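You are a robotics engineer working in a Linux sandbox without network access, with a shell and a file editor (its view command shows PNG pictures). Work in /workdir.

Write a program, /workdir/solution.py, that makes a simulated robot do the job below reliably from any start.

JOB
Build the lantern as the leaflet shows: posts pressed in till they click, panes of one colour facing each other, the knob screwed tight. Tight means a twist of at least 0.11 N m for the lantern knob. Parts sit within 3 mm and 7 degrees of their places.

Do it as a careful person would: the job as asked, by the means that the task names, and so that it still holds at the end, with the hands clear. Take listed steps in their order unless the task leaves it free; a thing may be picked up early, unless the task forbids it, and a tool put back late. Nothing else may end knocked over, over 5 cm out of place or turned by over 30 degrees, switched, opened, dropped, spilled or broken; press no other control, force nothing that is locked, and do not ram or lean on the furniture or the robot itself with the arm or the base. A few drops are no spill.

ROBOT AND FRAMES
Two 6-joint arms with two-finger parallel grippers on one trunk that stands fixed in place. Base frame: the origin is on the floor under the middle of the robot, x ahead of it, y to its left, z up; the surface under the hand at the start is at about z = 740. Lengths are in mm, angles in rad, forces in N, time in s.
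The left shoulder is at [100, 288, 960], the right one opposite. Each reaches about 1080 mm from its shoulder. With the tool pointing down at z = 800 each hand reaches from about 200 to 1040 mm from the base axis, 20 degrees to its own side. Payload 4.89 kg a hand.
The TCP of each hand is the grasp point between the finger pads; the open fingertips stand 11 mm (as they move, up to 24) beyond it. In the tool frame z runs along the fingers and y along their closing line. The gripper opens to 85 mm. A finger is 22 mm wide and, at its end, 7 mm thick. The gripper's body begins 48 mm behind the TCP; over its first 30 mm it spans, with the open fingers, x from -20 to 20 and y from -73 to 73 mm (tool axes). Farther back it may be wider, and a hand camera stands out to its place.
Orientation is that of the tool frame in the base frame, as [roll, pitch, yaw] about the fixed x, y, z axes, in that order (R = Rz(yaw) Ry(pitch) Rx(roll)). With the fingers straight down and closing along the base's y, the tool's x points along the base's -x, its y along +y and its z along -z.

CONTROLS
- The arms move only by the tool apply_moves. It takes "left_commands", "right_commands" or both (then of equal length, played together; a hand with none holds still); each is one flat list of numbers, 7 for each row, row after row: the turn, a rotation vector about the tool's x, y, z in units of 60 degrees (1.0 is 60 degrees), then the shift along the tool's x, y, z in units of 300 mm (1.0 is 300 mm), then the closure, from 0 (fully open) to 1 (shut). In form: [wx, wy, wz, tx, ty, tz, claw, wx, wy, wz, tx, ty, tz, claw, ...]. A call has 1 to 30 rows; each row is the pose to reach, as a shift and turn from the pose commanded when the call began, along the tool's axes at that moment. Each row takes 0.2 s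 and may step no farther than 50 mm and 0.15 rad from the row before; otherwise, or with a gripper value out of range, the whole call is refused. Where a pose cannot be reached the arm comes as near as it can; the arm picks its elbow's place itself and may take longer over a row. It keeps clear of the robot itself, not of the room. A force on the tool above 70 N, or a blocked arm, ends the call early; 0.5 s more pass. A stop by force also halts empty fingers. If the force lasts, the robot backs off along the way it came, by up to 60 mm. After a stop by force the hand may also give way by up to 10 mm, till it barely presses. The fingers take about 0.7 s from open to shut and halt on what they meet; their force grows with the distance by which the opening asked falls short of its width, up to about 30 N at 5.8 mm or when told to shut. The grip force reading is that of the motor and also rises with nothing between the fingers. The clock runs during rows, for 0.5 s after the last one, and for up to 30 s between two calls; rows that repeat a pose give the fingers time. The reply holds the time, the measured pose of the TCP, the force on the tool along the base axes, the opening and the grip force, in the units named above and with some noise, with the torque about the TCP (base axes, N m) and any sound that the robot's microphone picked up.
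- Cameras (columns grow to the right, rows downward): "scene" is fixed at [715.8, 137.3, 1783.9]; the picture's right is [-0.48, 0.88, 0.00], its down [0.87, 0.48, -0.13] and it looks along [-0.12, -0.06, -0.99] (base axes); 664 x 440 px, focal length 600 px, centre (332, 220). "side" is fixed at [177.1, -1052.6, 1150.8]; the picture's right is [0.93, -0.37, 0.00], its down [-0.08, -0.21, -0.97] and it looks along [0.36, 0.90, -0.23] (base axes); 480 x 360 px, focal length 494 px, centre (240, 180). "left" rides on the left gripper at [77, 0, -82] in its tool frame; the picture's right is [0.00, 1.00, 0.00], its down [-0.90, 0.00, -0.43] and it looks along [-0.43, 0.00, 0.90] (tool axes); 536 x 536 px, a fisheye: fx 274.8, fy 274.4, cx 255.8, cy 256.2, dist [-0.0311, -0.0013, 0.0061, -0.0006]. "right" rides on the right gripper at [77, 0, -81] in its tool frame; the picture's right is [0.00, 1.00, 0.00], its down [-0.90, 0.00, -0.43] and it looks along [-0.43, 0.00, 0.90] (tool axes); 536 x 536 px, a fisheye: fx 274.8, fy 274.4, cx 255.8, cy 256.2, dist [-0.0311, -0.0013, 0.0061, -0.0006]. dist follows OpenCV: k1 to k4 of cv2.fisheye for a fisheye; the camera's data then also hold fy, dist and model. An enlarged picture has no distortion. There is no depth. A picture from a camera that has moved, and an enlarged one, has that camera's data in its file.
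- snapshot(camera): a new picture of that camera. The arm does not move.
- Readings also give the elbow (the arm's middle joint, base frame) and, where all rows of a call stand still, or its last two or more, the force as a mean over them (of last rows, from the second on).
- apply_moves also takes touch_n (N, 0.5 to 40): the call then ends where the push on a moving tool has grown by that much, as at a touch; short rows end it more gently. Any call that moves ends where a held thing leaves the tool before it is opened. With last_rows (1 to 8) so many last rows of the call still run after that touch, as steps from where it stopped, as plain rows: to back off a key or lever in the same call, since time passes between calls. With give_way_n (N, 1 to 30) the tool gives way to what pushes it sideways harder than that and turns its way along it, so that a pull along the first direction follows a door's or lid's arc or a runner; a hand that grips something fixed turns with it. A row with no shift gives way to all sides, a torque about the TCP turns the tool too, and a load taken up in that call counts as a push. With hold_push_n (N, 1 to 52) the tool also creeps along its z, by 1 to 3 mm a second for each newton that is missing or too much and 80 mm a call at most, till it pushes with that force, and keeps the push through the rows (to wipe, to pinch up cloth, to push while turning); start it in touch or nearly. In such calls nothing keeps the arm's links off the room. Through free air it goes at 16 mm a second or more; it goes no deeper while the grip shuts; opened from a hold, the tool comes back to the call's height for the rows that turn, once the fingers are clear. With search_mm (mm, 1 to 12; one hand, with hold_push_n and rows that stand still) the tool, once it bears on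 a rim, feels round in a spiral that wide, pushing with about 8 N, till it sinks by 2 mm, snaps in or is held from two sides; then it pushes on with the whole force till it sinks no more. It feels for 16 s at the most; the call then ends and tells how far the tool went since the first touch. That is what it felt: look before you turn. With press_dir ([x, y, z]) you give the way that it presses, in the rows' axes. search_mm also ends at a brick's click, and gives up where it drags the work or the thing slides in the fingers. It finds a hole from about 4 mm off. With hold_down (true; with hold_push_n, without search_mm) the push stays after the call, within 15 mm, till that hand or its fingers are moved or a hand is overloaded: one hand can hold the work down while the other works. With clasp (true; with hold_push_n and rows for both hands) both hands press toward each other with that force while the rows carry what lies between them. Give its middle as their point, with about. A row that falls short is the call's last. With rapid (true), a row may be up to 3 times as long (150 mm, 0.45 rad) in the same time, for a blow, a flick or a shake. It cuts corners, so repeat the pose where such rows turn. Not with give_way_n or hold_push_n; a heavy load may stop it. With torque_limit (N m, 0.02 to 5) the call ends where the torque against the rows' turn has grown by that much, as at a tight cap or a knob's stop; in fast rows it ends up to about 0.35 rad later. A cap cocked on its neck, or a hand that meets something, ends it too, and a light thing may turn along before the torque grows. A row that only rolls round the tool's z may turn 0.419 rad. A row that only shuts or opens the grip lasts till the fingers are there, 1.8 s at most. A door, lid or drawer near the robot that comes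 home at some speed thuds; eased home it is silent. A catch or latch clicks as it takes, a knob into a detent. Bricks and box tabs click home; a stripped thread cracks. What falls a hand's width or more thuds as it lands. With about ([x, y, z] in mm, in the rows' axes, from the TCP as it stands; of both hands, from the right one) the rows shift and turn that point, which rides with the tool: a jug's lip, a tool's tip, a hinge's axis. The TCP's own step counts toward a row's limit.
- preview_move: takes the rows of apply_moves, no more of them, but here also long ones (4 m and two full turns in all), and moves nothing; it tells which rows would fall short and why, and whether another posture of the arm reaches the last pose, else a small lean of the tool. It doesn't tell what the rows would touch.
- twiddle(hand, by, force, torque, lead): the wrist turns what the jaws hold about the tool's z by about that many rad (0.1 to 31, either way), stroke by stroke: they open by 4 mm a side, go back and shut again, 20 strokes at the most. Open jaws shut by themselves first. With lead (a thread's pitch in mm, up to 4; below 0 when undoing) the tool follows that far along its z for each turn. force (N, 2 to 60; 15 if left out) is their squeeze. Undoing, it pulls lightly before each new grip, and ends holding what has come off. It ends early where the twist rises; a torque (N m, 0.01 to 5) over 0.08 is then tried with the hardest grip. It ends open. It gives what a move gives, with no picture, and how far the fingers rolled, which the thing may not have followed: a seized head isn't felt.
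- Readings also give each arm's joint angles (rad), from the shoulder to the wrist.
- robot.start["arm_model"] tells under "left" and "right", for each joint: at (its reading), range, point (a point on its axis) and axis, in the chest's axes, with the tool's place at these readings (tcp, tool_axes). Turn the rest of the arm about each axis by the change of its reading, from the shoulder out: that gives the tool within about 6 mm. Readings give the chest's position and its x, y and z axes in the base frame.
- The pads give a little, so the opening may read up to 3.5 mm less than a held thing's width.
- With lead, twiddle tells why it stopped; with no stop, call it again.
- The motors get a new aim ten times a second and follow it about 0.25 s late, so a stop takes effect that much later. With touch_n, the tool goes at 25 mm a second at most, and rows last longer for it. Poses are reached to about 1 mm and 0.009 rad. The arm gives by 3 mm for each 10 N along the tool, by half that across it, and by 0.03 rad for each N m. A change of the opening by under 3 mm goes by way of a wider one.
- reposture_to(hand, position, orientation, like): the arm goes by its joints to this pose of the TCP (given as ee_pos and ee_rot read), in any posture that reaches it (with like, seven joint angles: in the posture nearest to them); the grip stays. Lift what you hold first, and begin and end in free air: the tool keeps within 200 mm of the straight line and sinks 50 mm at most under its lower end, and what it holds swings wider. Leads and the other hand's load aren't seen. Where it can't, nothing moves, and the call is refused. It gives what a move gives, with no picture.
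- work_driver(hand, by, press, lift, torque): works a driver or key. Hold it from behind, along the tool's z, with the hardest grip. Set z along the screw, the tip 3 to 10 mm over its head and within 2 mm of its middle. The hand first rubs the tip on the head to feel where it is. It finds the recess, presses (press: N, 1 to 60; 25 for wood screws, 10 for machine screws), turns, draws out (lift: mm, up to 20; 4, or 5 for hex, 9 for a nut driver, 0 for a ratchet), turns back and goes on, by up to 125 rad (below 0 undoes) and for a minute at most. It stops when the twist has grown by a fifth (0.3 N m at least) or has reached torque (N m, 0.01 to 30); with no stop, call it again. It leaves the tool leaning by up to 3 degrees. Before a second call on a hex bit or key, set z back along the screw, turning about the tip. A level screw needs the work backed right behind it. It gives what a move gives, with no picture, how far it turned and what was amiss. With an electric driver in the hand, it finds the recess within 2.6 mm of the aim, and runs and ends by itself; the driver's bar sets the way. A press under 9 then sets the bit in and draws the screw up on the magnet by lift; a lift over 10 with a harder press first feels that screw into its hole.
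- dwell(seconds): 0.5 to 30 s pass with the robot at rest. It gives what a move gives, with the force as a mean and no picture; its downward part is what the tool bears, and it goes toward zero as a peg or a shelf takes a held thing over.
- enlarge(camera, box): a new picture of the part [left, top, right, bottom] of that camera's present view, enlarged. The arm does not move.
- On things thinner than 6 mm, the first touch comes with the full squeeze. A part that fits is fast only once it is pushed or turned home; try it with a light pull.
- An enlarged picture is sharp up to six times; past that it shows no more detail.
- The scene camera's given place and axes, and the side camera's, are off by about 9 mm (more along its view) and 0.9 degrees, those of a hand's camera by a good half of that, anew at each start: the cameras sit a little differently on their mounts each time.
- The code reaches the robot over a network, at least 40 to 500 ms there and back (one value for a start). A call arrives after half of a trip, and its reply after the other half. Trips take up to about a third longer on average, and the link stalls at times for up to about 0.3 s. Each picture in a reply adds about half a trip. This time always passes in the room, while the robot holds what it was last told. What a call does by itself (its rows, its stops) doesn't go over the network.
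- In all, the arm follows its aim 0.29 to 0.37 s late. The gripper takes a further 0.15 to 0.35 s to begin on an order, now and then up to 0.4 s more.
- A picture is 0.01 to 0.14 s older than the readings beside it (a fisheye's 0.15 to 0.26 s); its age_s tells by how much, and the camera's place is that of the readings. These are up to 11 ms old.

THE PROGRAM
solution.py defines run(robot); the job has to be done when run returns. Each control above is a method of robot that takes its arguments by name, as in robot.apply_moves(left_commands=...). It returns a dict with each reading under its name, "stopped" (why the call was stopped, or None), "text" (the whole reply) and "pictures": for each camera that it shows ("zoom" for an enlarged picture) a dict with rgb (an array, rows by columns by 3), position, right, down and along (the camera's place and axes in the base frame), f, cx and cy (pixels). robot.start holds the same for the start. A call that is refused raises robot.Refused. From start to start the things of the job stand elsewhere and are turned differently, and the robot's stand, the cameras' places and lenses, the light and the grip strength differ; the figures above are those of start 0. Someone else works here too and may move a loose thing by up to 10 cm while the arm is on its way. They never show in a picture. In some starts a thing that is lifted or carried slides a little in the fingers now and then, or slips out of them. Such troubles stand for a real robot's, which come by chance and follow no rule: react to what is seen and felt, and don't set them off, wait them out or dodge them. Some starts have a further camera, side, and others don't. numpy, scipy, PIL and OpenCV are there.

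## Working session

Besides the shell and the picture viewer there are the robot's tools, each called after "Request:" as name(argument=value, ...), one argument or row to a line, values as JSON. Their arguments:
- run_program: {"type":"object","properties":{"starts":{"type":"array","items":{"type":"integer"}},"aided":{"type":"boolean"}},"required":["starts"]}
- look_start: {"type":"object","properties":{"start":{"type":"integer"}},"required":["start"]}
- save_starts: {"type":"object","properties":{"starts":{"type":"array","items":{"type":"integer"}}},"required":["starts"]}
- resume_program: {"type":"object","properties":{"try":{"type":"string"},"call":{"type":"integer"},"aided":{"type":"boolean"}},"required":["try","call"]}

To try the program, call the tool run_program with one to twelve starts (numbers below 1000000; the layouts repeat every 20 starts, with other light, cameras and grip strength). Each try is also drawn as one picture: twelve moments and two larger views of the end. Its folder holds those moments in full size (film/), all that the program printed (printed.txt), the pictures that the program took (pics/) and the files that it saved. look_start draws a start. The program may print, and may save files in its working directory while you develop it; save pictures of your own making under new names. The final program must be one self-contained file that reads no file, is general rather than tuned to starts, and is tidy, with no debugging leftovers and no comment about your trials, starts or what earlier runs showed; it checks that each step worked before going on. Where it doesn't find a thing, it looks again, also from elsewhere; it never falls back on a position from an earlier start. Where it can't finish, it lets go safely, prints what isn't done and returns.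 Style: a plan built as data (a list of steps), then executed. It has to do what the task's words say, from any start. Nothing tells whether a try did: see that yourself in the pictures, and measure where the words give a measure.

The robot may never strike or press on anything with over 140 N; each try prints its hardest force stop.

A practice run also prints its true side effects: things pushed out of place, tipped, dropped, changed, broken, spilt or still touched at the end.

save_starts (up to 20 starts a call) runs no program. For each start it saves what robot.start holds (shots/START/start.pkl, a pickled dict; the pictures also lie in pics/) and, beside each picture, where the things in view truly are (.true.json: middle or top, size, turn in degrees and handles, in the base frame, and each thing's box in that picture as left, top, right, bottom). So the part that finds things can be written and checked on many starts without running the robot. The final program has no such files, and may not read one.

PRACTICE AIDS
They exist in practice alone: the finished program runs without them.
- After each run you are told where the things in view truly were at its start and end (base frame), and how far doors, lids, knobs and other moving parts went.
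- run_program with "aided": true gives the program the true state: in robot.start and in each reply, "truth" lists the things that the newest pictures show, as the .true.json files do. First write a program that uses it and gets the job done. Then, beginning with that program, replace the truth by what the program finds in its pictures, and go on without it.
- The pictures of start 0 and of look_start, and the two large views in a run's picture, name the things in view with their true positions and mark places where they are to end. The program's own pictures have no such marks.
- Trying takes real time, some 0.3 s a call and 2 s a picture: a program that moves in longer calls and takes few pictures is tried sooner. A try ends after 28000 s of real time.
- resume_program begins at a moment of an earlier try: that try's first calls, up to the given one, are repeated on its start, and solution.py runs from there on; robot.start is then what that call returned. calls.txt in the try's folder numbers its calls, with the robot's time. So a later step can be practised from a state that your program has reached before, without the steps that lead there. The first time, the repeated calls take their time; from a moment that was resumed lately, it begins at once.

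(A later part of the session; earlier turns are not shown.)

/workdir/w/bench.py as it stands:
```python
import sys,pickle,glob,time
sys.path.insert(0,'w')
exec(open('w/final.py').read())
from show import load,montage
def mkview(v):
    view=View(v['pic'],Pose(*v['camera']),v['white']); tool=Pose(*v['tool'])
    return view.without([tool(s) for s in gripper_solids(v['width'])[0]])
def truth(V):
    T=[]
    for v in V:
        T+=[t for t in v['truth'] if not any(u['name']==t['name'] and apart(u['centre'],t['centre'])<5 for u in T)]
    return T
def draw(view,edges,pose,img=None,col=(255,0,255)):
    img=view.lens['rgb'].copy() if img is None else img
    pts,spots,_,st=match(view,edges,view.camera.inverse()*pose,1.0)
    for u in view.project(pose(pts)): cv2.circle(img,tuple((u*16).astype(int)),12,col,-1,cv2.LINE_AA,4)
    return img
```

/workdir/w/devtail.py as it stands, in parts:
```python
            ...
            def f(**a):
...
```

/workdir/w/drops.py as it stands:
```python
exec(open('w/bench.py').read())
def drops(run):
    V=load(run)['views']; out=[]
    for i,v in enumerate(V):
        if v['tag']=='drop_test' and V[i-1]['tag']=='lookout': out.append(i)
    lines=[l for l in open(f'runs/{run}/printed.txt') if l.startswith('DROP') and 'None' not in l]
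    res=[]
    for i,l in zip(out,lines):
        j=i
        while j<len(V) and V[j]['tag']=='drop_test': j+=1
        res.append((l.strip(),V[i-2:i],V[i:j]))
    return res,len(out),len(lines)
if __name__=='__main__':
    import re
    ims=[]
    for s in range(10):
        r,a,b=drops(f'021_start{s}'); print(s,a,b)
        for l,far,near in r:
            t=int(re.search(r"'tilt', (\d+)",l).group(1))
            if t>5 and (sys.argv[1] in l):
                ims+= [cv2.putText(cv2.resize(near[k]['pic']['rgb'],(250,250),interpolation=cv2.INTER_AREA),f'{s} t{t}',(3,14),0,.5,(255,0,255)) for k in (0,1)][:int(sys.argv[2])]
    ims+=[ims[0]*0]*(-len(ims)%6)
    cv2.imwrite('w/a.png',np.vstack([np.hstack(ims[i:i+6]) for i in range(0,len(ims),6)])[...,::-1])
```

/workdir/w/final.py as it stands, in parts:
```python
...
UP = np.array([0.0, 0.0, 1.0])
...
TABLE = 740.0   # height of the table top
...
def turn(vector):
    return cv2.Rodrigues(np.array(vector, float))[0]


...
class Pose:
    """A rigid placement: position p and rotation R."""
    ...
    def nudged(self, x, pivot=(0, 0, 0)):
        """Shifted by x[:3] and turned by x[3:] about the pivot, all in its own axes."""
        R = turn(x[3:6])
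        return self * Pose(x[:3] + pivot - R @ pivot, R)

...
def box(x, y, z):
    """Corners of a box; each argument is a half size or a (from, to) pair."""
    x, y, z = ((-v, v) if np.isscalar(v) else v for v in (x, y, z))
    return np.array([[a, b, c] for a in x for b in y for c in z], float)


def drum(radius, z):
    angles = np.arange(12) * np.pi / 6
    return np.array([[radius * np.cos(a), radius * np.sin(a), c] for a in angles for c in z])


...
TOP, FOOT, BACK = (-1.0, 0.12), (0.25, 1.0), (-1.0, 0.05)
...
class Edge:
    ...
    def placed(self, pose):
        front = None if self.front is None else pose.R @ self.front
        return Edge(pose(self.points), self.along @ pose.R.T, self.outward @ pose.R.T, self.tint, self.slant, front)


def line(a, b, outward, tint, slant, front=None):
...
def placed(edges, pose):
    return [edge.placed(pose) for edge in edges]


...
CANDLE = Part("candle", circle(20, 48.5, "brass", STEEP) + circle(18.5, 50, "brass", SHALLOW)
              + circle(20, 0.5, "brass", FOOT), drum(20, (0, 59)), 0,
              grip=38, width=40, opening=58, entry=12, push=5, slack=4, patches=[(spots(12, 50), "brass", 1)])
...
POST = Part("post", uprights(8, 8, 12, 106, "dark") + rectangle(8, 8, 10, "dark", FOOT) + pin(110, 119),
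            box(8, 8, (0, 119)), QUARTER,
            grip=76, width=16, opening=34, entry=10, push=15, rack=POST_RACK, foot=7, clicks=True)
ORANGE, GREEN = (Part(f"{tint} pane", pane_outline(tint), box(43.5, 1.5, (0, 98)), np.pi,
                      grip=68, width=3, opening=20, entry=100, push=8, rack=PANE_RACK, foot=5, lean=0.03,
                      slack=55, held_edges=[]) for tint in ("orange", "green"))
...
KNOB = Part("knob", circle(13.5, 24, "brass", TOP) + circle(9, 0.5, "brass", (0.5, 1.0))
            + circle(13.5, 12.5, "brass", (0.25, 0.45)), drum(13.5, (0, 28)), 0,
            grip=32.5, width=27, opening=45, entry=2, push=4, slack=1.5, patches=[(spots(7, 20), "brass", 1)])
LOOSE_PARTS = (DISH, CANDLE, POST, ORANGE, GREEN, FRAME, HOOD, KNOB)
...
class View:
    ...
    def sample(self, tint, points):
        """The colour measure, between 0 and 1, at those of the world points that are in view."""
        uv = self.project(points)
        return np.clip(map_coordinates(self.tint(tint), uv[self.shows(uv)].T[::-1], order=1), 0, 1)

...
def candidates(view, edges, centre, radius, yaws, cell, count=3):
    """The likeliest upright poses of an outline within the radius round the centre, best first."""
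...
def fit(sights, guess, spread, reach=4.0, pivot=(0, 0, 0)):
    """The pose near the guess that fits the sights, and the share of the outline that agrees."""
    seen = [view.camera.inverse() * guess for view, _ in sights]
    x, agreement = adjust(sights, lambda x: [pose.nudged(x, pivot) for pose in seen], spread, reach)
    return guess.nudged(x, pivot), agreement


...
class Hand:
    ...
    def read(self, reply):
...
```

View /workdir/w/b.png

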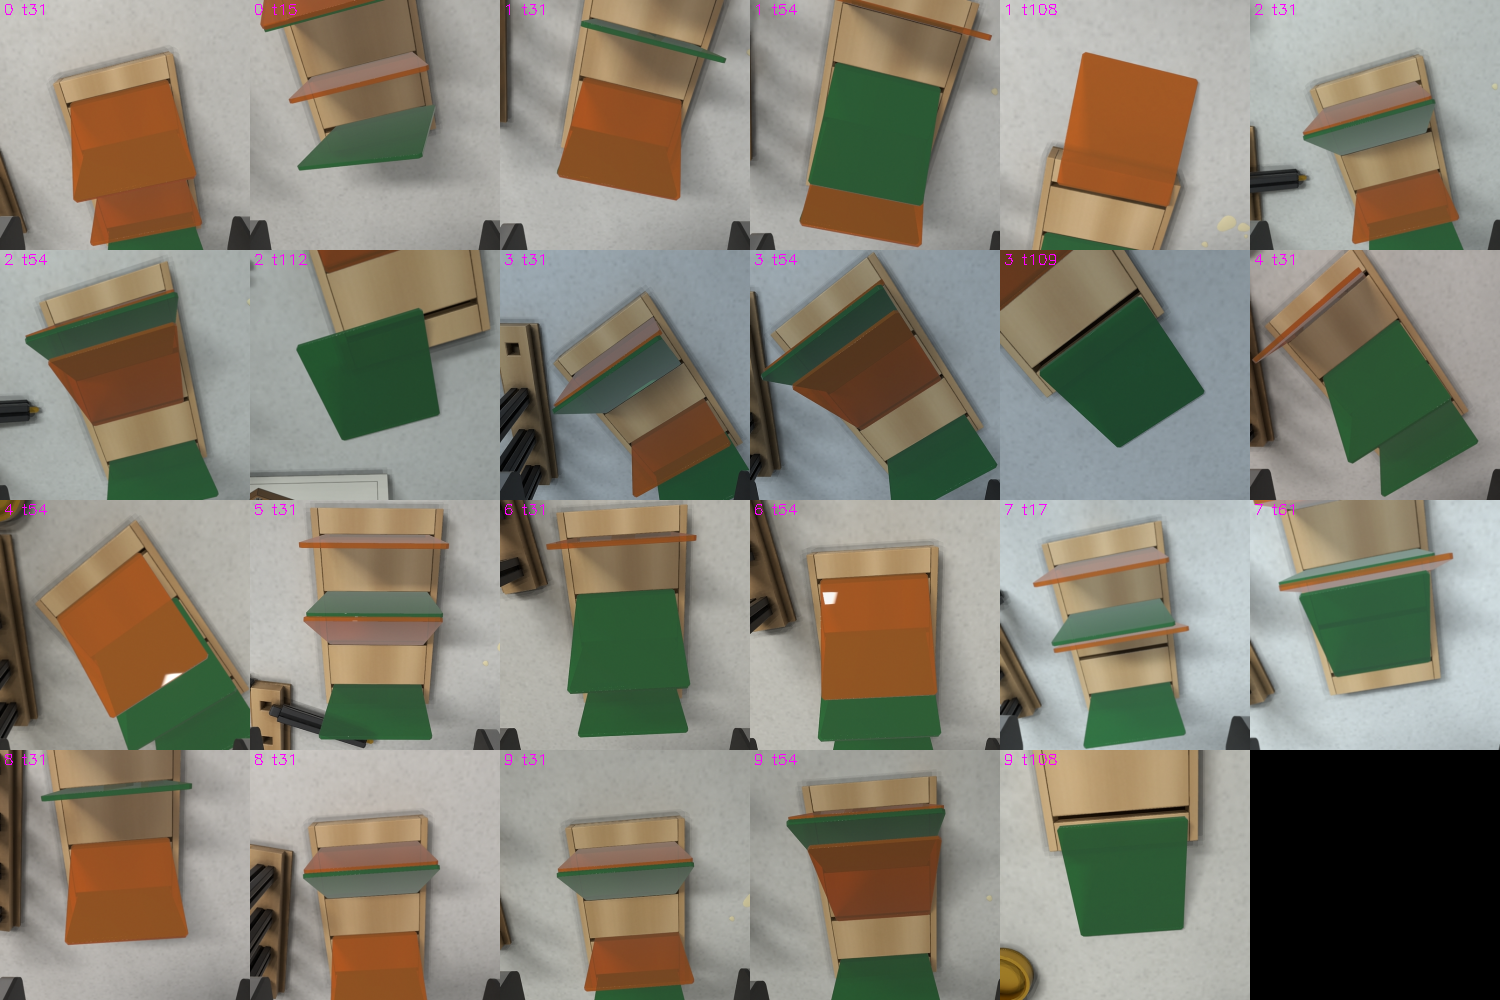

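View /workdir/w/a.png

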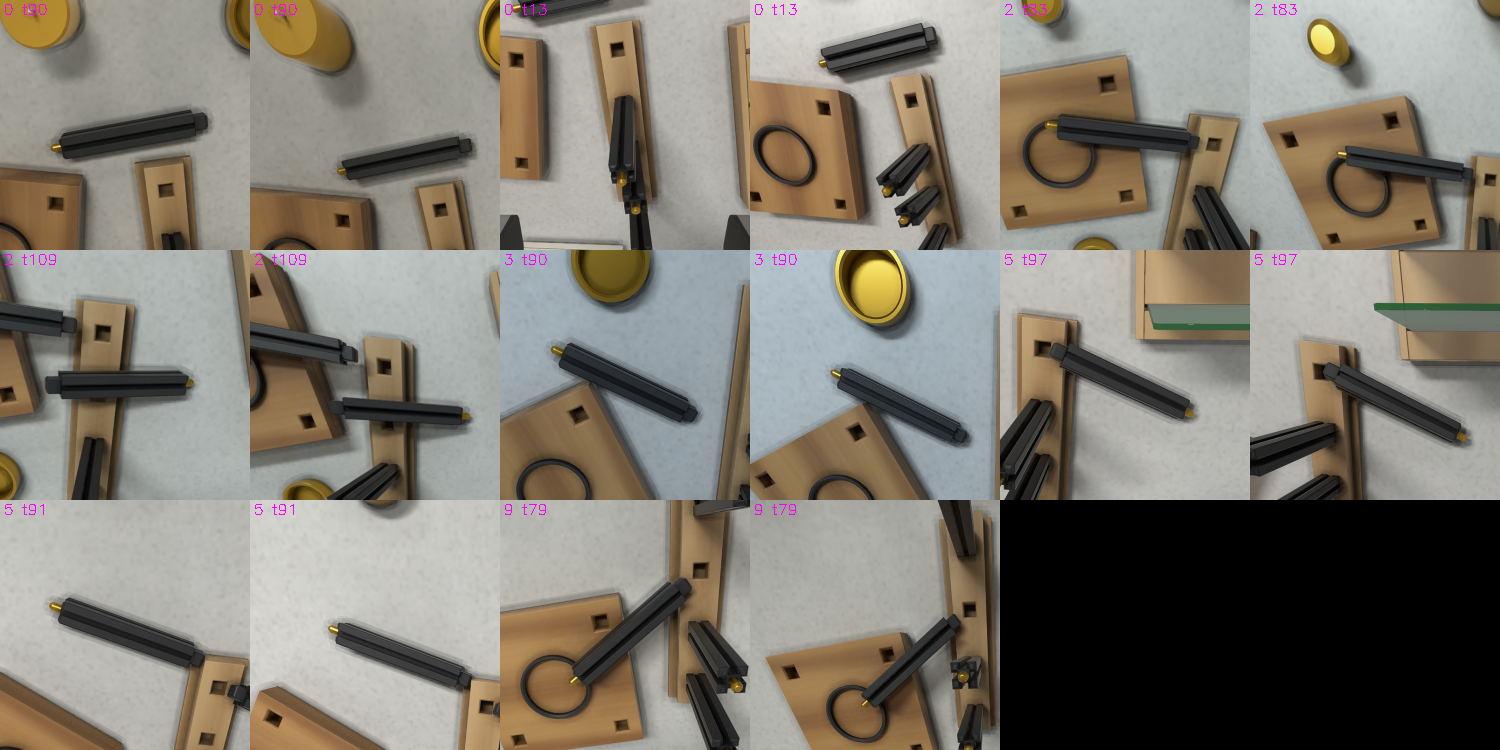

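```bash
cd /workdir; cat > w/t9.py <<'EOF'
__name__='x'
exec(open('w/drops.py').read())
import re
from scipy.spatial import ConvexHull
def silhouette(corners, tint):
    hull, edges = ConvexHull(corners), []
    for face, neighbours, normal in zip(hull.simplices, hull.neighbors, hull.equations[:, :3]):
        for k, other in enumerate(hull.equations[neighbours, :3]):
            if normal @ other < 0.999:
                edges += line(*corners[np.delete(face, k)], normal, tint, BACK, other)
    return edges
def grid(xs,ys,zs): return np.array([[x,y,z] for x in xs for y in ys for z in zs],float)
POST.shape=silhouette(box(8,8,(10,109)),'dark'); POST.marks=[(grid([0],[0],range(4,106,8)),'dark',1),(grid([0],[0],[114,116]),'brass',1)]
POST.lies=[(0,0,63),(.25,0,66),(1.57,0,8),(1.57,0,32),(1.3,0,24),(1.85,0,24)]
for p,t in((ORANGE,'orange'),(GREEN,'green')):
    p.shape=silhouette(box(43.5,1.5,(0,98)),t); p.marks=[(grid([-33,0,33],[0],[30,60,90]),t,1)]
    p.lies=[(0,0,54),(0,.24,63),(.27,0,70),(.54,0,65),(1.05,0,50),(1.25,0,17),(1.57,0,26),(1.57,0,2)]
CANDLE.shape=silhouette(drum(20.3,(0,50)),'brass'); CANDLE.marks=[(grid([0],[0],[10,25,40]),'brass',1),(grid([0],[0],[55,57]),'dark',1)]
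CANDLE.lies=[(0,0,29.5),(1.57,0,20)]
KNOB.shape=silhouette(drum(13.7,(12.5,24)),'brass'); KNOB.marks=[(grid([0],[0],[2,8,18]),'brass',1)]
KNOB.lies=[(0,0,14),(1.57,0,13.5),(3.14,0,14)]
def share(views,marks,pose):
    shares=[np.concatenate([view.sample(tint, pose(points)) for view in views]) - wanted for points,tint,wanted in marks]
    return float(np.prod([min(1.0, 1.2 - abs(s.mean())) if len(s) else 0.7 for s in shares]))
def refine(views,part,pose,reach):
    mid=UP*part.height/2
    pose,q=fit([(v,part.shape) for v in views],pose,[6,6,6,.12,.12,.12*(part.period==np.pi)],reach,mid)
    return pose,q*share(views,part.marks,pose)
def fallen(views,part,centre,radius):
    found=[];mid=UP*part.height/2
    for tilt,pitch,h in part.lies:
        lie=Pose([0,0,h],turn([tilt,pitch,0]))*Pose(-mid)
        for view in views:
            for pose in candidates(view,placed(part.shape,lie),np.r_[centre[:2],TABLE],radius,np.arange(0,6.28,.1),3.0,3):
                for flip in (0,np.pi)[:1+(tilt>1 and part.period!=np.pi)]:
                    g=pose*lie; g=g.nudged(np.array([0,0,0,flip,0,0.]),mid)
                    found.append((g,share(views,part.marks,g)))
    found=sorted(found,key=lambda r:-r[1])[:30]
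    return sorted([refine(views,part,g,8) for g,_ in found],key=lambda r:-r[1])
def job(a):
    s,k=a
    l,far,near=drops(f'021_start{s}')[0][k]
    part=[p for p in LOOSE_PARTS if l.startswith('DROP '+p.name)][0]
    if part.name not in sys.argv[1] or not hasattr(part,'lies'): return
    n=[float(x) for x in re.findall(r'-?\d+\.?\d*',l)]
    src=np.array(n[2:5]); c=np.array([n[2]+n[5],n[3]+n[6],740+n[7]]); tilt=n[8]
    T=[t for t in near[-1]['truth'] if t['name'].endswith(part.name) and np.linalg.norm(np.array(t['centre'])-c)>6]
    t0=time.time()
    F=fallen([mkview(v) for v in far],part,src,150); mid=UP*part.height/2
    F=[f for f in F if all(np.linalg.norm(f[0](mid)-t['centre'])>15 for t in T)]
    t1=time.time()-t0
    N=[mkview(v) for v in near]
    G=sorted([refine(N,part,p,5) for p,_ in F[:6]],key=lambda r:-r[1])
    d=lambda r:f"q{r[1]:.2f} e{(r[0](mid)-c).round()} t{np.degrees(np.arccos(np.clip(r[0].R[2,2],-1,1))):.0f}"
    wrong=[f for f in F if np.linalg.norm(f[0](mid)-c)>12]
    print(s,k,part.name,'tilt',tilt,'| far',d(F[0]),'wrong %.2f'%(wrong[0][1] if wrong else 0),'| near',d(G[0]),'%.0fs'%t1,flush=True)
if 1:
    import multiprocessing as mp,os
    jobs=[(s,k) for s in range(10) for k in range([9,9,10,10,9,7,9,8,7,10][s])]
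    ps=[mp.Process(target=lambda i=i:[job(j) for j in jobs[i::os.cpu_count()]]) for i in range(os.cpu_count())]
    [p.start() for p in ps];[p.join() for p in ps]
EOF
nproc; time OMP_NUM_THREADS=1 python3 w/t9.py "post" | sort
```

```text
2Traceback (most recent call last):
  File "/workdir/w/t9.py", line 2, in <module>
    exec(open('w/drops.py').read())
    ~~~~^^^^^^^^^^^^^^^^^^^^^^^^^^^
  File "<string>", line 1, in <module>
  File "<string>", line 3, in <module>
  File "<string>", line 203, in <module>
    return _process_class(cls, init, repr, eq, order, unsafe_hash,
                          frozen, match_args, kw_only, slots,
                          weakref_slot)
    and _is_type(type, cls, dataclasses, dataclasses.KW_ONLY,
        ~~~~~~~~^^^^^^^^^^^^^^^^^^^^^^^^^^^^^^^^^^^^^^^^^^^^^
                 _is_kw_only))):
                 ^^^^^^^^^^^^
    ns = sys.modules.get(cls.__module__).__dict__
         ^^^^^^^^^^^^^^^^^^^^^^^^^^^^^^^^^^^^^^^^
AttributeError: 'NoneType' object has no attribute '__dict__'. Did you mean: '__dir__'?

real	0m0.550s
user	0m0.509s
sys	0m0.040s
```

```bash
cd /workdir && ls && ls w keep && wc -l src/*.py && cat w/mk.sh
```

```text
keep
pics
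runs
shots
solution.py
src
start0
w
keep:
020
final_020.py

w:
a.png
b.png
bench.py
cal0.pkl
cat.py
core.py
devtail.py
drops.py
ed.py
errs.py
exp_servo.py
explib.py
explib2.py
final.py
gather.py
geo.py
m_drop.py
m_scene0.png
m_scene1.png
m_scene2.png
m_scene3.png
m_survey.py
meas.py
mk.sh
mont.py
play.py
show.py
slides.py
t1.py
t2.py
t3.py
t4.py
t5.py
t6.py
t7.py
t8.py
t9.py
vt.py
  104 src/a_geometry.py
  161 src/b_models.py
  193 src/c_vision.py
  145 src/d_hand.py
  498 src/e_builder.py
   53 src/f_plan.py
 1154 total
#!/bin/bash
cd /workdir; cat src/[a-f]_*.py > w/final.py
if [ "$1" = final ]; then cp w/final.py solution.py; else cat w/final.py $1 w/devtail.py > solution.py; fi
python3 -c "import solution" && wc -l w/final.py
```

```bash
cd /workdir && cat src/a_geometry.py src/b_models.py src/c_vision.py
```

```text
"""Builds the candle lantern with the two hand cameras, touch and the microphone.

Each part is found by matching a model of its outline to the pictures. The hand looks before it grips,
measures how the part sits in the fingers, lowers it by touch and looks again to check the result.
Lengths are in mm, angles in rad, forces in N.
"""
import copy
from dataclasses import dataclass

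import cv2
import numpy as np
from scipy.ndimage import gaussian_filter1d, map_coordinates
from scipy.spatial.transform import Rotation

UP = np.array([0.0, 0.0, 1.0])
QUARTER = np.pi / 2
TABLE = 740.0   # height of the table top
HOVER = 50.0    # gap under a carried part, more than it can slide in the fingers
THREAD = 6.0    # how far the knob screws down its stud
PITCH = 1.0     # of that thread
TIGHT = 0.11    # the least twist that the knob needs, N m
REST = 5        # rows of standing still before a picture
TRIES = 4       # of each step
STRETCH = 795.0  # the most that an arm is extended, from shoulder to wrist
# x and sideways distance of a hand that looks over the table; they are used in pairs
LOOKOUTS = (((480, 70), (680, 240)), ((500, 260), (670, 50)), ((400, 170), (590, 150)))
# yaw, sideways offset and height of a hand that looks at the base to tune its camera
CALIBRATION_VIEWS = ((0, 0, 290), (0, 120, 200), (-1.3, 0, 190), (0, 0, 160), (1.3, 0, 220))


class Trouble(Exception):
    """Something did not go as planned."""


# ---------------------------------------------------------------- geometry

def turn(vector):
    return cv2.Rodrigues(np.array(vector, float))[0]


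def turn_of(matrix):
    return Rotation.from_matrix(matrix).as_rotvec()


def spin(yaw):
    return turn([0, 0, yaw])


def pointing_down(yaw):
    return spin(yaw) @ np.diag([-1.0, 1.0, -1.0])


def nearest(angle, period, wanted=0.0):
    """The angle nearest to the wanted one that differs from the given one by whole periods."""
    return wanted + (angle - wanted + period / 2) % period - period / 2


def apart(a, b):
    return float(np.hypot(a[0] - b[0], a[1] - b[1]))


class Pose:
    """A rigid placement: position p and rotation R."""

    def __init__(self, p=(0, 0, 0), R=None):
        self.p = np.array(p, float)
        self.R = np.eye(3) if R is None else R

    def __call__(self, points):
        return np.asarray(points, float) @ self.R.T + self.p

    def __mul__(self, other):
        return Pose(self(other.p), self.R @ other.R)

    def inverse(self):
        return Pose(-self.p @ self.R, self.R.T)

    def shifted(self, by):
        return Pose(self.p + by, self.R)

    def at_height(self, z):
        return Pose([self.p[0], self.p[1], z], self.R)

    def nudged(self, x, pivot=(0, 0, 0)):
        """Shifted by x[:3] and turned by x[3:] about the pivot, all in its own axes."""
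        R = turn(x[3:6])
        return self * Pose(x[:3] + pivot - R @ pivot, R)

    @property
    def yaw(self):
        return float(np.arctan2(-self.R[0, 1], self.R[1, 1]))


def box(x, y, z):
    """Corners of a box; each argument is a half size or a (from, to) pair."""
    x, y, z = ((-v, v) if np.isscalar(v) else v for v in (x, y, z))
    return np.array([[a, b, c] for a in x for b in y for c in z], float)


def drum(radius, z):
    angles = np.arange(12) * np.pi / 6
    return np.array([[radius * np.cos(a), radius * np.sin(a), c] for a in angles for c in z])


# ---------------------------------------------------------------- outlines of the parts

# Colour measures from white-balanced red, green, blue and their sum: about 1 on the part, 0 around it.
TINTS = {
    "wood": lambda r, g, b, s: ((r - b) / s - 0.04) / 0.13,
    "brass": lambda r, g, b, s: ((g - b) / s - 0.11) / 0.12,
    "orange": lambda r, g, b, s: ((r - g) / s - 0.11) / 0.10,
    "green": lambda r, g, b, s: (g - r) / s / 0.12,
    "glass": lambda r, g, b, s: np.maximum(((r - g) / s - 0.11) / 0.07, (g - r) / s / 0.08),
    "dark": lambda r, g, b, s: (0.75 - 1.5 * r + 0.5 * b) / 0.4,
    "light": lambda r, g, b, s: (r + g) / 0.4,
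}
# An edge shows only if the face beside it is seen at the right slant (sine of the viewing angle).
TOP, FOOT, BACK = (-1.0, 0.12), (0.25, 1.0), (-1.0, 0.05)
STEEP, SHALLOW = (-0.707, 0.12), (-1.0, -0.707)


@dataclass
class Edge:
    """Points along an edge, with its direction and the way from the part to its surroundings."""
    points: np.ndarray
    along: np.ndarray
    outward: np.ndarray
    tint: str
    slant: tuple
    front: np.ndarray = None

    def placed(self, pose):
        front = None if self.front is None else pose.R @ self.front
        return Edge(pose(self.points), self.along @ pose.R.T, self.outward @ pose.R.T, self.tint, self.slant, front)


def line(a, b, outward, tint, slant, front=None):
    a, b = np.array(a, float), np.array(b, float)
    length = np.linalg.norm(b - a)
    count = max(4, int(length / 4))
    points = a + np.outer((np.arange(count) + 0.5) / count, b - a)
    return [Edge(points, np.tile((b - a) / length, (count, 1)), np.tile(np.array(outward, float), (count, 1)),
                 tint, slant, front)]


def circle(radius, z, tint, slant):
    angles = np.linspace(0, 2 * np.pi, max(20, int(2.5 * radius)), endpoint=False)
    outward = np.c_[np.cos(angles), np.sin(angles), 0 * angles]
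    return [Edge(outward * radius + z * UP, np.cross(UP, outward), outward, tint, slant)]


def rectangle(half_x, half_y, z, tint, slant, hole=False):
    edges = []
    for k, (out, span) in enumerate([(half_x, half_y), (half_y, half_x)] * 2):
        span -= min(0.25 * span, 2.0)
        side = line([out, -span, z], [out, span, z], [-1 if hole else 1, 0, 0], tint, slant)
        edges += placed(side, Pose(R=spin(k * QUARTER)))
    return edges


def uprights(half_x, half_y, low, high, tint):
    edges = []
    for x in (-1, 1):
        for y in (-1, 1):
            ends = [x * half_x, y * half_y, low], [x * half_x, y * half_y, high]
            edges += line(*ends, [x, 0, 0], tint, BACK, np.array([0.0, y, 0]))
            edges += line(*ends, [0, y, 0], tint, BACK, np.array([x, 0.0, 0]))
    return edges


def placed(edges, pose):
    return [edge.placed(pose) for edge in edges]


def block(half_x, half_y, low, high, tint, hole=False):
    return rectangle(half_x, half_y, high, tint, TOP, hole) + rectangle(half_x, half_y, low, tint, FOOT, hole)


def cylinder(radius, low, high, tint):
    return circle(radius, high, tint, TOP) + circle(radius, low, tint, FOOT)


def pin(low, high):
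    return circle(3, low + 0.2, "brass", FOOT) + circle(3, high - 2.0, "brass", TOP)


def spots(radius, z, count=8):
    angles = np.arange(count) * 2 * np.pi / count
    return np.c_[radius * np.cos(angles), radius * np.sin(angles), np.full(count, z)]


def pane_outline(tint):
    edges = uprights(43.5, 1.5, 25, 95, tint)
    for side in (-1, 1):
        edges += line([-40, 1.5 * side, 98], [40, 1.5 * side, 98], [0, side, 0], tint, (-1.0, 0.3))
        for x, z, slant in ((43.5, 96, STEEP), (41.5, 98, SHALLOW)):
            edges += line([side * x, -0.7, z], [side * x, 0.7, z], [side, 0, 0], tint, slant)
    return edges


# ---------------------------------------------------------------- the parts

@dataclass(eq=False)
class Part:
    """A part in its own frame: the origin is the middle of its underside, z is up, the fingers close along y."""
    name: str
    edges: list
    solid: np.ndarray
    period: float            # the least turn that maps it onto itself, 0 if it is round
    grip: float = 0.0        # height of the grasp point
    width: float = 0.0       # between the shut fingers
    opening: float = 0.0     # of the fingers on the way in and out
    entry: float = 0.0       # how deep it goes into its seat
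    push: float = 6.0        # force with which it is seated
    bar: float = 0.0         # sideways offset of the grasp point
    swivel: float = 0.004    # how far it may turn between the fingers
    rack: "Part" = None      # where it stands at the start, if not on the table
    foot: float = 0.0        # height of its underside in that rack
    lean: float = 0.0        # how far it may lean there
    slack: float = 2.0       # how far above its place it may seem to be when it is home
    held_edges: list = None  # what the camera sees of it in the fingers, if not its outline
    clicks: bool = False
    patches: tuple = ()      # (points, colour measure, its value there), to tell it from similar outlines

    @property
    def height(self):
        return self.solid[:, 2].max()

    @property
    def seen_edge_on(self):
        return self.held_edges == []


SLOTS = (-69, -23, 23, 69)
BASE = Part("base", rectangle(64.9, 64.9, 25.7, "wood", TOP) + cylinder(29, 25.7, 31, "dark"),
            box(65, 65, (0, 26)), QUARTER, patches=[(spots(14, 26), "wood", 1), (spots(45, 26, 4), "wood", 1)])
POST_RACK = Part("post holder", block(90, 22, 0, 7, "wood"), box(90, 22, (0, 17)), np.pi,
                 patches=[([[x, 0, z] for x in SLOTS for z in (30, 60, 90)], "dark", 1)])
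PANE_RACK = Part("pane holder", block(90, 52, 0, 25, "wood"), box(90, 52, (0, 25)), np.pi,
                 patches=[([[x, y, 70] for x in SLOTS for y in (-25, 0, 25)], "glass", 1)])
DISH = Part("dish", cylinder(24.8, 0.3, 16, "brass"), drum(25, (0, 16)), 0,
            grip=27, width=50, opening=66, entry=5, push=5, patches=[(spots(14, 10), "brass", 1)])
CANDLE = Part("candle", circle(20, 48.5, "brass", STEEP) + circle(18.5, 50, "brass", SHALLOW)
              + circle(20, 0.5, "brass", FOOT), drum(20, (0, 59)), 0,
              grip=38, width=40, opening=58, entry=12, push=5, slack=4, patches=[(spots(12, 50), "brass", 1)])
CANDLE.held_edges = CANDLE.edges + circle(20, 0.5, "light", FOOT)
POST = Part("post", uprights(8, 8, 12, 106, "dark") + rectangle(8, 8, 10, "dark", FOOT) + pin(110, 119),
            box(8, 8, (0, 119)), QUARTER,
            grip=76, width=16, opening=34, entry=10, push=15, rack=POST_RACK, foot=7, clicks=True)
ORANGE, GREEN = (Part(f"{tint} pane", pane_outline(tint), box(43.5, 1.5, (0, 98)), np.pi,
                      grip=68, width=3, opening=20, entry=100, push=8, rack=PANE_RACK, foot=5, lean=0.03,
                      slack=55, held_edges=[]) for tint in ("orange", "green"))
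FRAME = Part("frame", block(65, 65, 0, 13, "wood") + block(30.5, 30.5, 0, 13, "wood", hole=True),
             box(65, 65, (0, 13)), QUARTER,
             grip=24.5, width=34.3, opening=52, entry=9, push=8, bar=47.75,
             patches=[(spots(12, 6), "wood", 0), (spots(48, 13, 4), "wood", 1)])
HOOD = Part("hood", block(42, 42, 8, 11, "dark") + pin(46, 58), np.r_[box(42, 42, (0, 11)), drum(16, (46, 58))],
            QUARTER, grip=52, width=32, opening=50, entry=8, push=8, swivel=0.08, patches=[(spots(30, 14), "dark", 1)])
KNOB = Part("knob", circle(13.5, 24, "brass", TOP) + circle(9, 0.5, "brass", (0.5, 1.0))
            + circle(13.5, 12.5, "brass", (0.25, 0.45)), drum(13.5, (0, 28)), 0,
            grip=32.5, width=27, opening=45, entry=2, push=4, slack=1.5, patches=[(spots(7, 20), "brass", 1)])
LOOSE_PARTS = (DISH, CANDLE, POST, ORANGE, GREEN, FRAME, HOOD, KNOB)
KINDS = (FRAME, HOOD, POST_RACK, PANE_RACK, CANDLE, DISH, KNOB)  # what lies on the table, the plainest to see first


# ---------------------------------------------------------------- vision

def camera_pose(picture):
    u, _, v = np.linalg.svd(np.array([picture[key] for key in ("right", "down", "along")]).T)
    return Pose(picture["position"], u @ v)


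def pixels(lens, points):
    """Pixel coordinates of points given in the camera's frame."""
    x, y, z = np.moveaxis(points, -1, 0)
    if lens.get("dist") is None:
        scale = 1 / np.maximum(z, 1.0)
    else:
        radius = np.hypot(x, y) + 1e-9
        angle = np.arctan2(radius, z)
        scale = angle * (1 + sum(k * angle ** (2 * i + 2) for i, k in enumerate(lens["dist"]))) / radius
    return np.stack([lens["cx"] + lens["f"] * x * scale, lens["cy"] + lens.get("fy", lens["f"]) * y * scale], -1)


class View:
    """A picture with the camera's pose, its colour measures and the regions that are hidden."""

    def __init__(self, picture, camera, white):
        self.lens, self.camera = picture, camera
        self.rgb = (picture["rgb"] / white).astype(np.float32)
        self.clear = np.zeros(self.rgb.shape[:2], np.uint8)
        self.clear[3:-3, 3:-3] = 1
        if picture.get("dist") is not None:
            rows, columns = np.indices(self.clear.shape)
            self.clear[np.hypot(columns - picture["cx"], rows - picture["cy"]) > 280] = 0
        self.tints = {}

    def tint(self, name):
        if name not in self.tints:
            r, g, b = cv2.split(cv2.GaussianBlur(self.rgb, (0, 0), 0.6))
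            self.tints[name] = TINTS[name](r, g, b, r + g + b + 0.2)
        return self.tints[name]

    def project(self, points):
        return pixels(self.lens, self.camera.inverse()(points))

    def without(self, solids):
        """The same view with the regions covered by these convex solids (world points) marked hidden."""
        view = copy.copy(self)
        view.clear = self.clear.copy()
        for corners in solids:
            hull = cv2.convexHull(np.clip(self.project(corners), -9000, 9000).astype(np.int32))
            cv2.fillConvexPoly(view.clear, hull, 0)
        return view

    def shows(self, uv):
        return map_coordinates(self.clear, [uv[..., 1], uv[..., 0]], order=0) > 0

    def sample(self, tint, points):
        """The colour measure, between 0 and 1, at those of the world points that are in view."""
        uv = self.project(points)
        return np.clip(map_coordinates(self.tint(tint), uv[self.shows(uv)].T[::-1], order=1), 0, 1)

    def flat(self, image, xs, ys, z):
        """The image resampled on a level grid at height z, and where that grid is in view."""
        uv = self.project(np.stack([*np.meshgrid(xs, ys, indexing="ij"), np.full((len(xs), len(ys)), z)], -1))
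        uv = uv.astype(np.float32)
        return cv2.remap(image, uv, None, cv2.INTER_LINEAR), cv2.remap(self.clear, uv, None, cv2.INTER_NEAREST)


def candidates(view, edges, centre, radius, yaws, cell, count=3):
    """The likeliest upright poses of an outline within the radius round the centre, best first."""
    pad = int(max(np.hypot(*edge.points[:, :2].T).max() for edge in edges) / cell) + 4
    steps = np.arange(-int(radius / cell) - pad, int(radius / cell) + pad + 1) * cell
    xs, ys, size = centre[0] + steps, centre[1] + steps, len(steps) - 2 * pad
    slopes, scores = {}, np.zeros((len(yaws), size, size), np.float32)
    for edge in edges:
        for point, outward in list(zip(edge.points, edge.outward))[::2]:
            key = edge.tint, round(point[2] / cell)
            if key not in slopes:
                level, seen = view.flat(np.clip(view.tint(edge.tint), 0, 1), xs, ys, centre[2] + point[2])
                level = cv2.GaussianBlur(level, (0, 0), 1.0)
                slopes[key] = [-slope * seen for slope in np.gradient(level)]
            for score, yaw in zip(scores, yaws):
                c, s = np.cos(yaw), np.sin(yaw)
                i, j = (pad + round(v / cell) for v in (c * point[0] - s * point[1], s * point[0] + c * point[1]))
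                for slope, share in zip(slopes[key], (c * outward[0] - s * outward[1], s * outward[0] + c * outward[1])):
                    score += np.float32(share) * slope[i:i + size, j:j + size]
    best, found = scores.max(0), []
    for _ in range(count):
        i, j = np.unravel_index(best.argmax(), best.shape)
        found.append(Pose([xs[pad + i], ys[pad + j], centre[2]], spin(yaws[scores[:, i, j].argmax()])))
        cv2.circle(best, (int(j), int(i)), 6, -1.0, -1)
    return found


def match(view, edges, pose, reach):
    """Looks across each visible edge point for the colour step; pose is the part's in the camera's frame.

    Gives the points, the steps' pixels, the normals in mm per pixel, and the steps' strengths.
    """
    eye, rows = pose.inverse().p, [(np.zeros((0, 3)), np.zeros((0, 2)), np.zeros((0, 2)), np.zeros(0))]
    for tint in sorted({edge.tint for edge in edges}):
        shown = []
        for edge in (edge for edge in edges if edge.tint == tint):
            ray = eye - edge.points
            slant = (ray * edge.outward).sum(1) / np.linalg.norm(ray, axis=1)
            keep = (slant > edge.slant[0]) & (slant < edge.slant[1]) & (edge.front is None or ray @ edge.front > 0)
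            shown.append(np.stack([edge.points, edge.along, edge.outward], 1)[keep])
        points, along, outward = np.concatenate(shown).transpose(1, 0, 2)
        uv = pixels(view.lens, pose(points))
        tangent = pixels(view.lens, pose(points + 0.1 * along)) - uv
        tangent /= np.linalg.norm(tangent, axis=1, keepdims=True)
        normal = tangent[:, ::-1] * [1, -1]
        normal *= np.sign(((pixels(view.lens, pose(points + 0.1 * outward)) - uv) * normal).sum(1))[:, None]
        keep = view.shows(uv - 3 * normal) & view.shows(uv + 3 * normal)
        if not keep.any():
            continue
        points, uv, tangent, normal = points[keep], uv[keep], tangent[keep], normal[keep]
        scale = np.linalg.norm(eye - points, axis=1) / view.lens["f"]
        if view.lens.get("dist") is None:
            scale *= pose(points)[:, 2] / np.linalg.norm(eye - points, axis=1)
        span = np.maximum(reach / scale, 2.0)[:, None]
        offsets = np.arange(-int(span.max()) - 5, int(span.max()) + 5.1, 0.5)
        spots = uv[:, None, None] + offsets[:, None, None] * normal[:, None, None] \
            + np.arange(-1.5, 2)[:, None] * tangent[:, None, None]
        profile = map_coordinates(view.tint(tint), [spots[..., 1], spots[..., 0]], order=1, mode="nearest").mean(2)
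        drop = -9 * gaussian_filter1d(profile, 2.0, axis=1, order=1)
        peaks = (drop >= np.roll(drop, 1, 1)) & (drop >= np.roll(drop, -1, 1)) & (abs(offsets) <= span)
        merit = np.where(peaks, np.minimum(drop, 1.5) * (1 - 0.5 * (offsets / span) ** 2), 0)
        each, i = np.arange(len(uv)), np.clip(merit.argmax(1), 1, len(offsets) - 2)
        before, peak, after = drop[each, i - 1], drop[each, i], drop[each, i + 1]
        offset = offsets[i] + np.clip(0.25 * (before - after) / np.minimum(before - 2 * peak + after, -1e-6), -0.5, 0.5)
        strength = np.clip((peak - 0.1) / 0.3, 0, 1) * (merit[each, i] > 0)
        rows.append((points, uv + offset[:, None] * normal, normal * scale[:, None], strength))
    return [np.concatenate(column) for column in zip(*rows)]


def adjust(sights, poses_for, spread, reach):
    """Finds the numbers x, expected near 0 with the given spread, that lay the edges on the pictures.

    Each sight is a view with edges; poses_for(x) gives the pose of the edges in each view's camera frame.
    Also gives the share of the edge points that agree.
    """
    spread = np.array(spread, float)
    x, free, agreement = np.zeros(len(spread)), np.flatnonzero(spread), 0.0
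    for span in (reach, max(reach / 2, 1.0), max(reach / 4, 1.0), 1.0):
        matches = [match(view, edges, pose, span) for (view, edges), pose in zip(sights, poses_for(x))]

        def misses(x):
            return np.concatenate([((pixels(view.lens, pose(points)) - spots) * normals).sum(1) for
                                   (view, _), pose, (points, spots, normals, _) in zip(sights, poses_for(x), matches)])

        strength = np.concatenate([m[3] for m in matches])
        pixel = np.concatenate([np.linalg.norm(m[2], axis=1) for m in matches])
        start, miss = x.copy(), misses(x)
        slope = np.array([(misses(x + 1e-3 * spread * (np.arange(len(x)) == k)) - miss) / 1e-3 for k in free]).T
        for width in (span, span / 2, span / 3, span / 4):
            left = miss + slope @ ((x - start)[free] / spread[free])
            weight = strength / (1 + (left / np.maximum(width, 0.5 * pixel)) ** 2) ** 2 / 0.3 ** 2
            step = np.linalg.solve(slope.T * weight @ slope + np.eye(len(free)),
                                   -slope.T @ (weight * left) - x[free] / spread[free])
            x[free] += step * spread[free]
        agreement = (strength * np.exp(-0.5 * (misses(x) / np.maximum(0.4, 0.7 * pixel)) ** 2)).sum() / max(len(miss), 12)
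    return x, float(agreement)


def fit(sights, guess, spread, reach=4.0, pivot=(0, 0, 0)):
    """The pose near the guess that fits the sights, and the share of the outline that agrees."""
    seen = [view.camera.inverse() * guess for view, _ in sights]
    x, agreement = adjust(sights, lambda x: [pose.nudged(x, pivot) for pose in seen], spread, reach)
    return guess.nudged(x, pivot), agreement


def colour_share(views, part, pose):
    """How well the part's patches show their colours if it has this pose, from 0 to 1."""
    shares = [np.concatenate([view.sample(tint, pose(points)) for view in views]) - wanted
              for points, tint, wanted in part.patches]
    return float(np.prod([min(1.0, 1.2 - abs(share.mean())) if len(share) else 0.7 for share in shares]))


def search(views, part, guess, radius, cell, any_turn=False, count=3):
    """Upright poses of the part round the guess, each with how well it explains the views, best first."""
    if not part.period:
        turns = np.zeros(1)
    elif any_turn:
        turns = np.arange(-part.period / 2, part.period / 2, 0.07)
    else:
        turns = np.zeros(1) if part is POST else np.arange(-3, 4) * 0.04
    spread, found = [4, 4, 0, part.lean, 0, 0.05 if len(turns) > 1 else 0], []
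    for view in views:
        for pose in candidates(view, part.edges, guess.p, radius, guess.yaw + turns, cell, count):
            if all(apart(pose.p, other.p) > cell for other, _ in found):
                pose, agreement = fit([(each, part.edges) for each in views], pose, spread, 2 + cell)
                found.append((pose, agreement * colour_share(views, part, pose)))
    return sorted(found, key=lambda result: -result[1])
```

```bash
cd /workdir && cat src/d_hand.py
```

```text
# ---------------------------------------------------------------- one arm with its camera

def gripper_solids(width):
    """Convex pieces of the gripper in the tool frame: first those that its camera sees, then the others."""
    tip = np.sqrt(57.15 ** 2 - (width / 2 - 5) ** 2) - 33.15
    seen = [box(20, 20, (-70, -47))]
    for side in (-1, 1):
        inner = side * width / 2
        seen.append(box(12, (inner, inner + side * 10), (tip + 1, tip - 40)))
        seen.append(np.r_[box(15, (inner + side * 4, inner + side * 26), (tip - 38, tip - 50)),
                          box(20, (side * 8, side * (56 + 0.2 * width)), (-65, -80))])
    return seen, [box((-54, -20), 13, (-82, -120)), box((65, 98), 13, (-79, -115)), drum(39, (-100, -200))]


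class Hand:
    def __init__(self, robot, side):
        self.robot, self.side, self.sign = robot, side, 1 if side == "left" else -1
        self.sounds = ""
        self.read(robot.start)
        self.start = self.tool.p
        self.shoulder = np.add(robot.start["chest position"], robot.start["arm_model"][side]["point"][0])
        self.aim, self.doubt, self.opening = self.tool, np.full(3, 0.5), 85.0
        self.lens = robot.start["pictures"][side]
        self.mount = self.tool.inverse() * camera_pose(self.lens)
        self.correction = Pose()
        first = View(self.lens, camera_pose(self.lens), 1.0)
        colours, seen = first.flat(first.rgb, np.arange(330, 760, 8.0), np.arange(-450, 450, 8.0), TABLE)
        colours = colours[seen > 0]
        self.white = np.median(colours[colours.sum(1) > 0.8 * np.median(colours.sum(1))], axis=0)
        self.load, self.hold = None, None

    def read(self, reply):
        def reading(name):
            return np.array(reply[f"{self.side}_{name}"], float)

        self.tool = Pose(reading("ee_pos"), Rotation.from_euler("xyz", reading("ee_rot")).as_matrix())
        self.width, self.torque = float(reading("gripper_width")), reading("ft_torque")
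        self.wrist = self.sign * reading("joint angles")[-1]
        self.stopped, self.text = reply.get("stopped"), reply.get("text", "")
        self.sounds += "".join(row for row in self.text.splitlines() if row.startswith("heard"))

    def play(self, poses, **options):
        """Runs one call through the poses and keeps track of the commanded pose, to which rows refer."""
        back, rows = self.aim.inverse(), []
        for pose in poses:
            step = back * pose
            rows += [*turn_of(step.R) / (np.pi / 3), *step.p / 300, 1 - self.opening / 85]
        path = [self.aim, *poses]
        self.read(self.robot.apply_moves(**{f"{self.side}_commands": [float(v) for v in rows]}, **options))
        end = poses[-1]
        if self.stopped or "hold_push_n" in options or np.linalg.norm(self.tool.p - end.p) > 6:
            self.resume(min(path[::-1], key=lambda pose: apart(pose.p, self.tool.p)))
        elif np.linalg.norm(end.p - self.aim.p) > 3:
            gain = self.doubt / (self.doubt + (0.25 if "touch_n" in options else 3.0))
            self.aim = Pose(end.p + gain * (self.tool.p - end.p), end.R @ turn(0.1 * turn_of(end.R.T @ self.tool.R)))
            self.doubt = (1 - gain) * self.doubt + 0.02
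        else:
            self.aim = end

    def resume(self, expected):
        """After a call that ended by itself, takes the commanded pose from the expected and the measured one."""
        if apart(expected.p, self.tool.p) < 3 and np.linalg.norm(turn_of(expected.R.T @ self.tool.R)) < 0.03:
            self.aim, self.doubt = expected.at_height(self.tool.p[2]), self.doubt + [0.1, 0.1, 4.0]
        else:
            self.aim, self.doubt = self.tool, np.full(3, 4.0)

    def follow(self, legs, rest=0, **options):
        """Moves straight through each (pose, mm per row) in turn, then rests for so many rows."""
        poses, here = [], self.aim
        for goal, step in legs:
            swing = goal.yaw - here.yaw
            lean = turn_of((spin(swing) @ here.R).T @ goal.R)
            count = int(max(np.linalg.norm(goal.p - here.p) / step, (abs(swing) + np.linalg.norm(lean)) / 0.13)) + 1
            poses += [Pose(here.p + (goal.p - here.p) * t, spin(swing * t) @ here.R @ turn(lean * t))
                      for t in np.arange(1, count + 1) / count]
            here = goal
        poses += [here] * rest
        while poses:
            size = len(poses) if len(poses) <= 30 else min(30, len(poses) - rest - 1)
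            if np.linalg.norm(poses[0].p - self.aim.p) > 49.5:
                raise Trouble(f"the {self.side} hand fell short of its path")
            self.play(poses[:size], **options)
            poses = [] if self.stopped else poses[size:]
        if self.load and self.width < max(1.2, self.load.width - 5):
            name, self.load = self.load.name, None
            raise Trouble(f"the {name} slipped out of the fingers")
        if self.stopped and not options:
            raise Trouble(f"the {self.side} hand was stopped on its way")

    def feel(self, goal, force, rest=0):
        """Moves slowly to the goal; tells whether it touched something on the way."""
        self.follow([(goal, 5.0)], rest, touch_n=force)
        return bool(self.stopped)

    def grip(self, opening):
        self.opening = opening
        self.play([self.aim])

    def roll(self, angle, step, **options):
        """Turns the tool about its own axis, clockwise as seen from behind."""
        count = int(abs(angle) / step) + 1
        self.play([self.aim * Pose(R=spin(angle * k / count)) for k in range(1, count + 1)], **options)

    def twist(self):
        """The torque that the wrist bears about the vertical, as a mean of some readings."""
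        torques = []
        for _ in range(5):
            self.read(self.robot.dwell(seconds=0.5))
            torques.append(self.torque[2])
        return float(np.mean(torques))

    def look(self, points=None):
        """A view of these world points, enlarged, or else the camera's whole picture."""
        for _ in range(3):
            expected = self.tool * self.mount
            if points is None:
                picture = self.robot.snapshot(camera=self.side)["pictures"][self.side]
            else:
                uv = np.clip(pixels(self.lens, (expected * self.correction).inverse()(points)), 0, 536)
                size = np.clip(np.ptp(uv, axis=0).max(), 60, 400)
                corner = np.clip((uv.min(0) + uv.max(0) - size) / 2, 0, 536 - size)
                window = [int(v) for v in (*corner, *(corner + size))]
                picture = self.robot.enlarge(camera=self.side, box=window)["pictures"]["zoom"]
            camera = camera_pose(picture)
            self.tool = camera * self.mount.inverse()
            if np.linalg.norm(camera.p - expected.p) < 0.35:
                break
        view = View(picture, camera * self.correction, self.white)
        return view.without([self.tool(solid) for solid in gripper_solids(self.width)[0]])

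    def stretch(self, tool):
        """How far the arm is extended with the tool in this pose."""
        wrist = tool([0, 0, -242]) - self.shoulder
        return float(np.hypot(np.sqrt(max(wrist[:2] @ wrist[:2] - 134 ** 2, 0)) - 100, wrist[2]))

    def within_reach(self, tool):
        """This pose, drawn level toward the shoulder as far as needed."""
        while self.stretch(tool) > STRETCH:
            tool = tool.shifted(0.01 * (self.shoulder - tool.p) * [1, 1, 0])
        return tool

    def easy_yaw(self, point):
        return 0.4 * np.arctan2(point[1] - self.shoulder[1], point[0] - self.shoulder[0])
```

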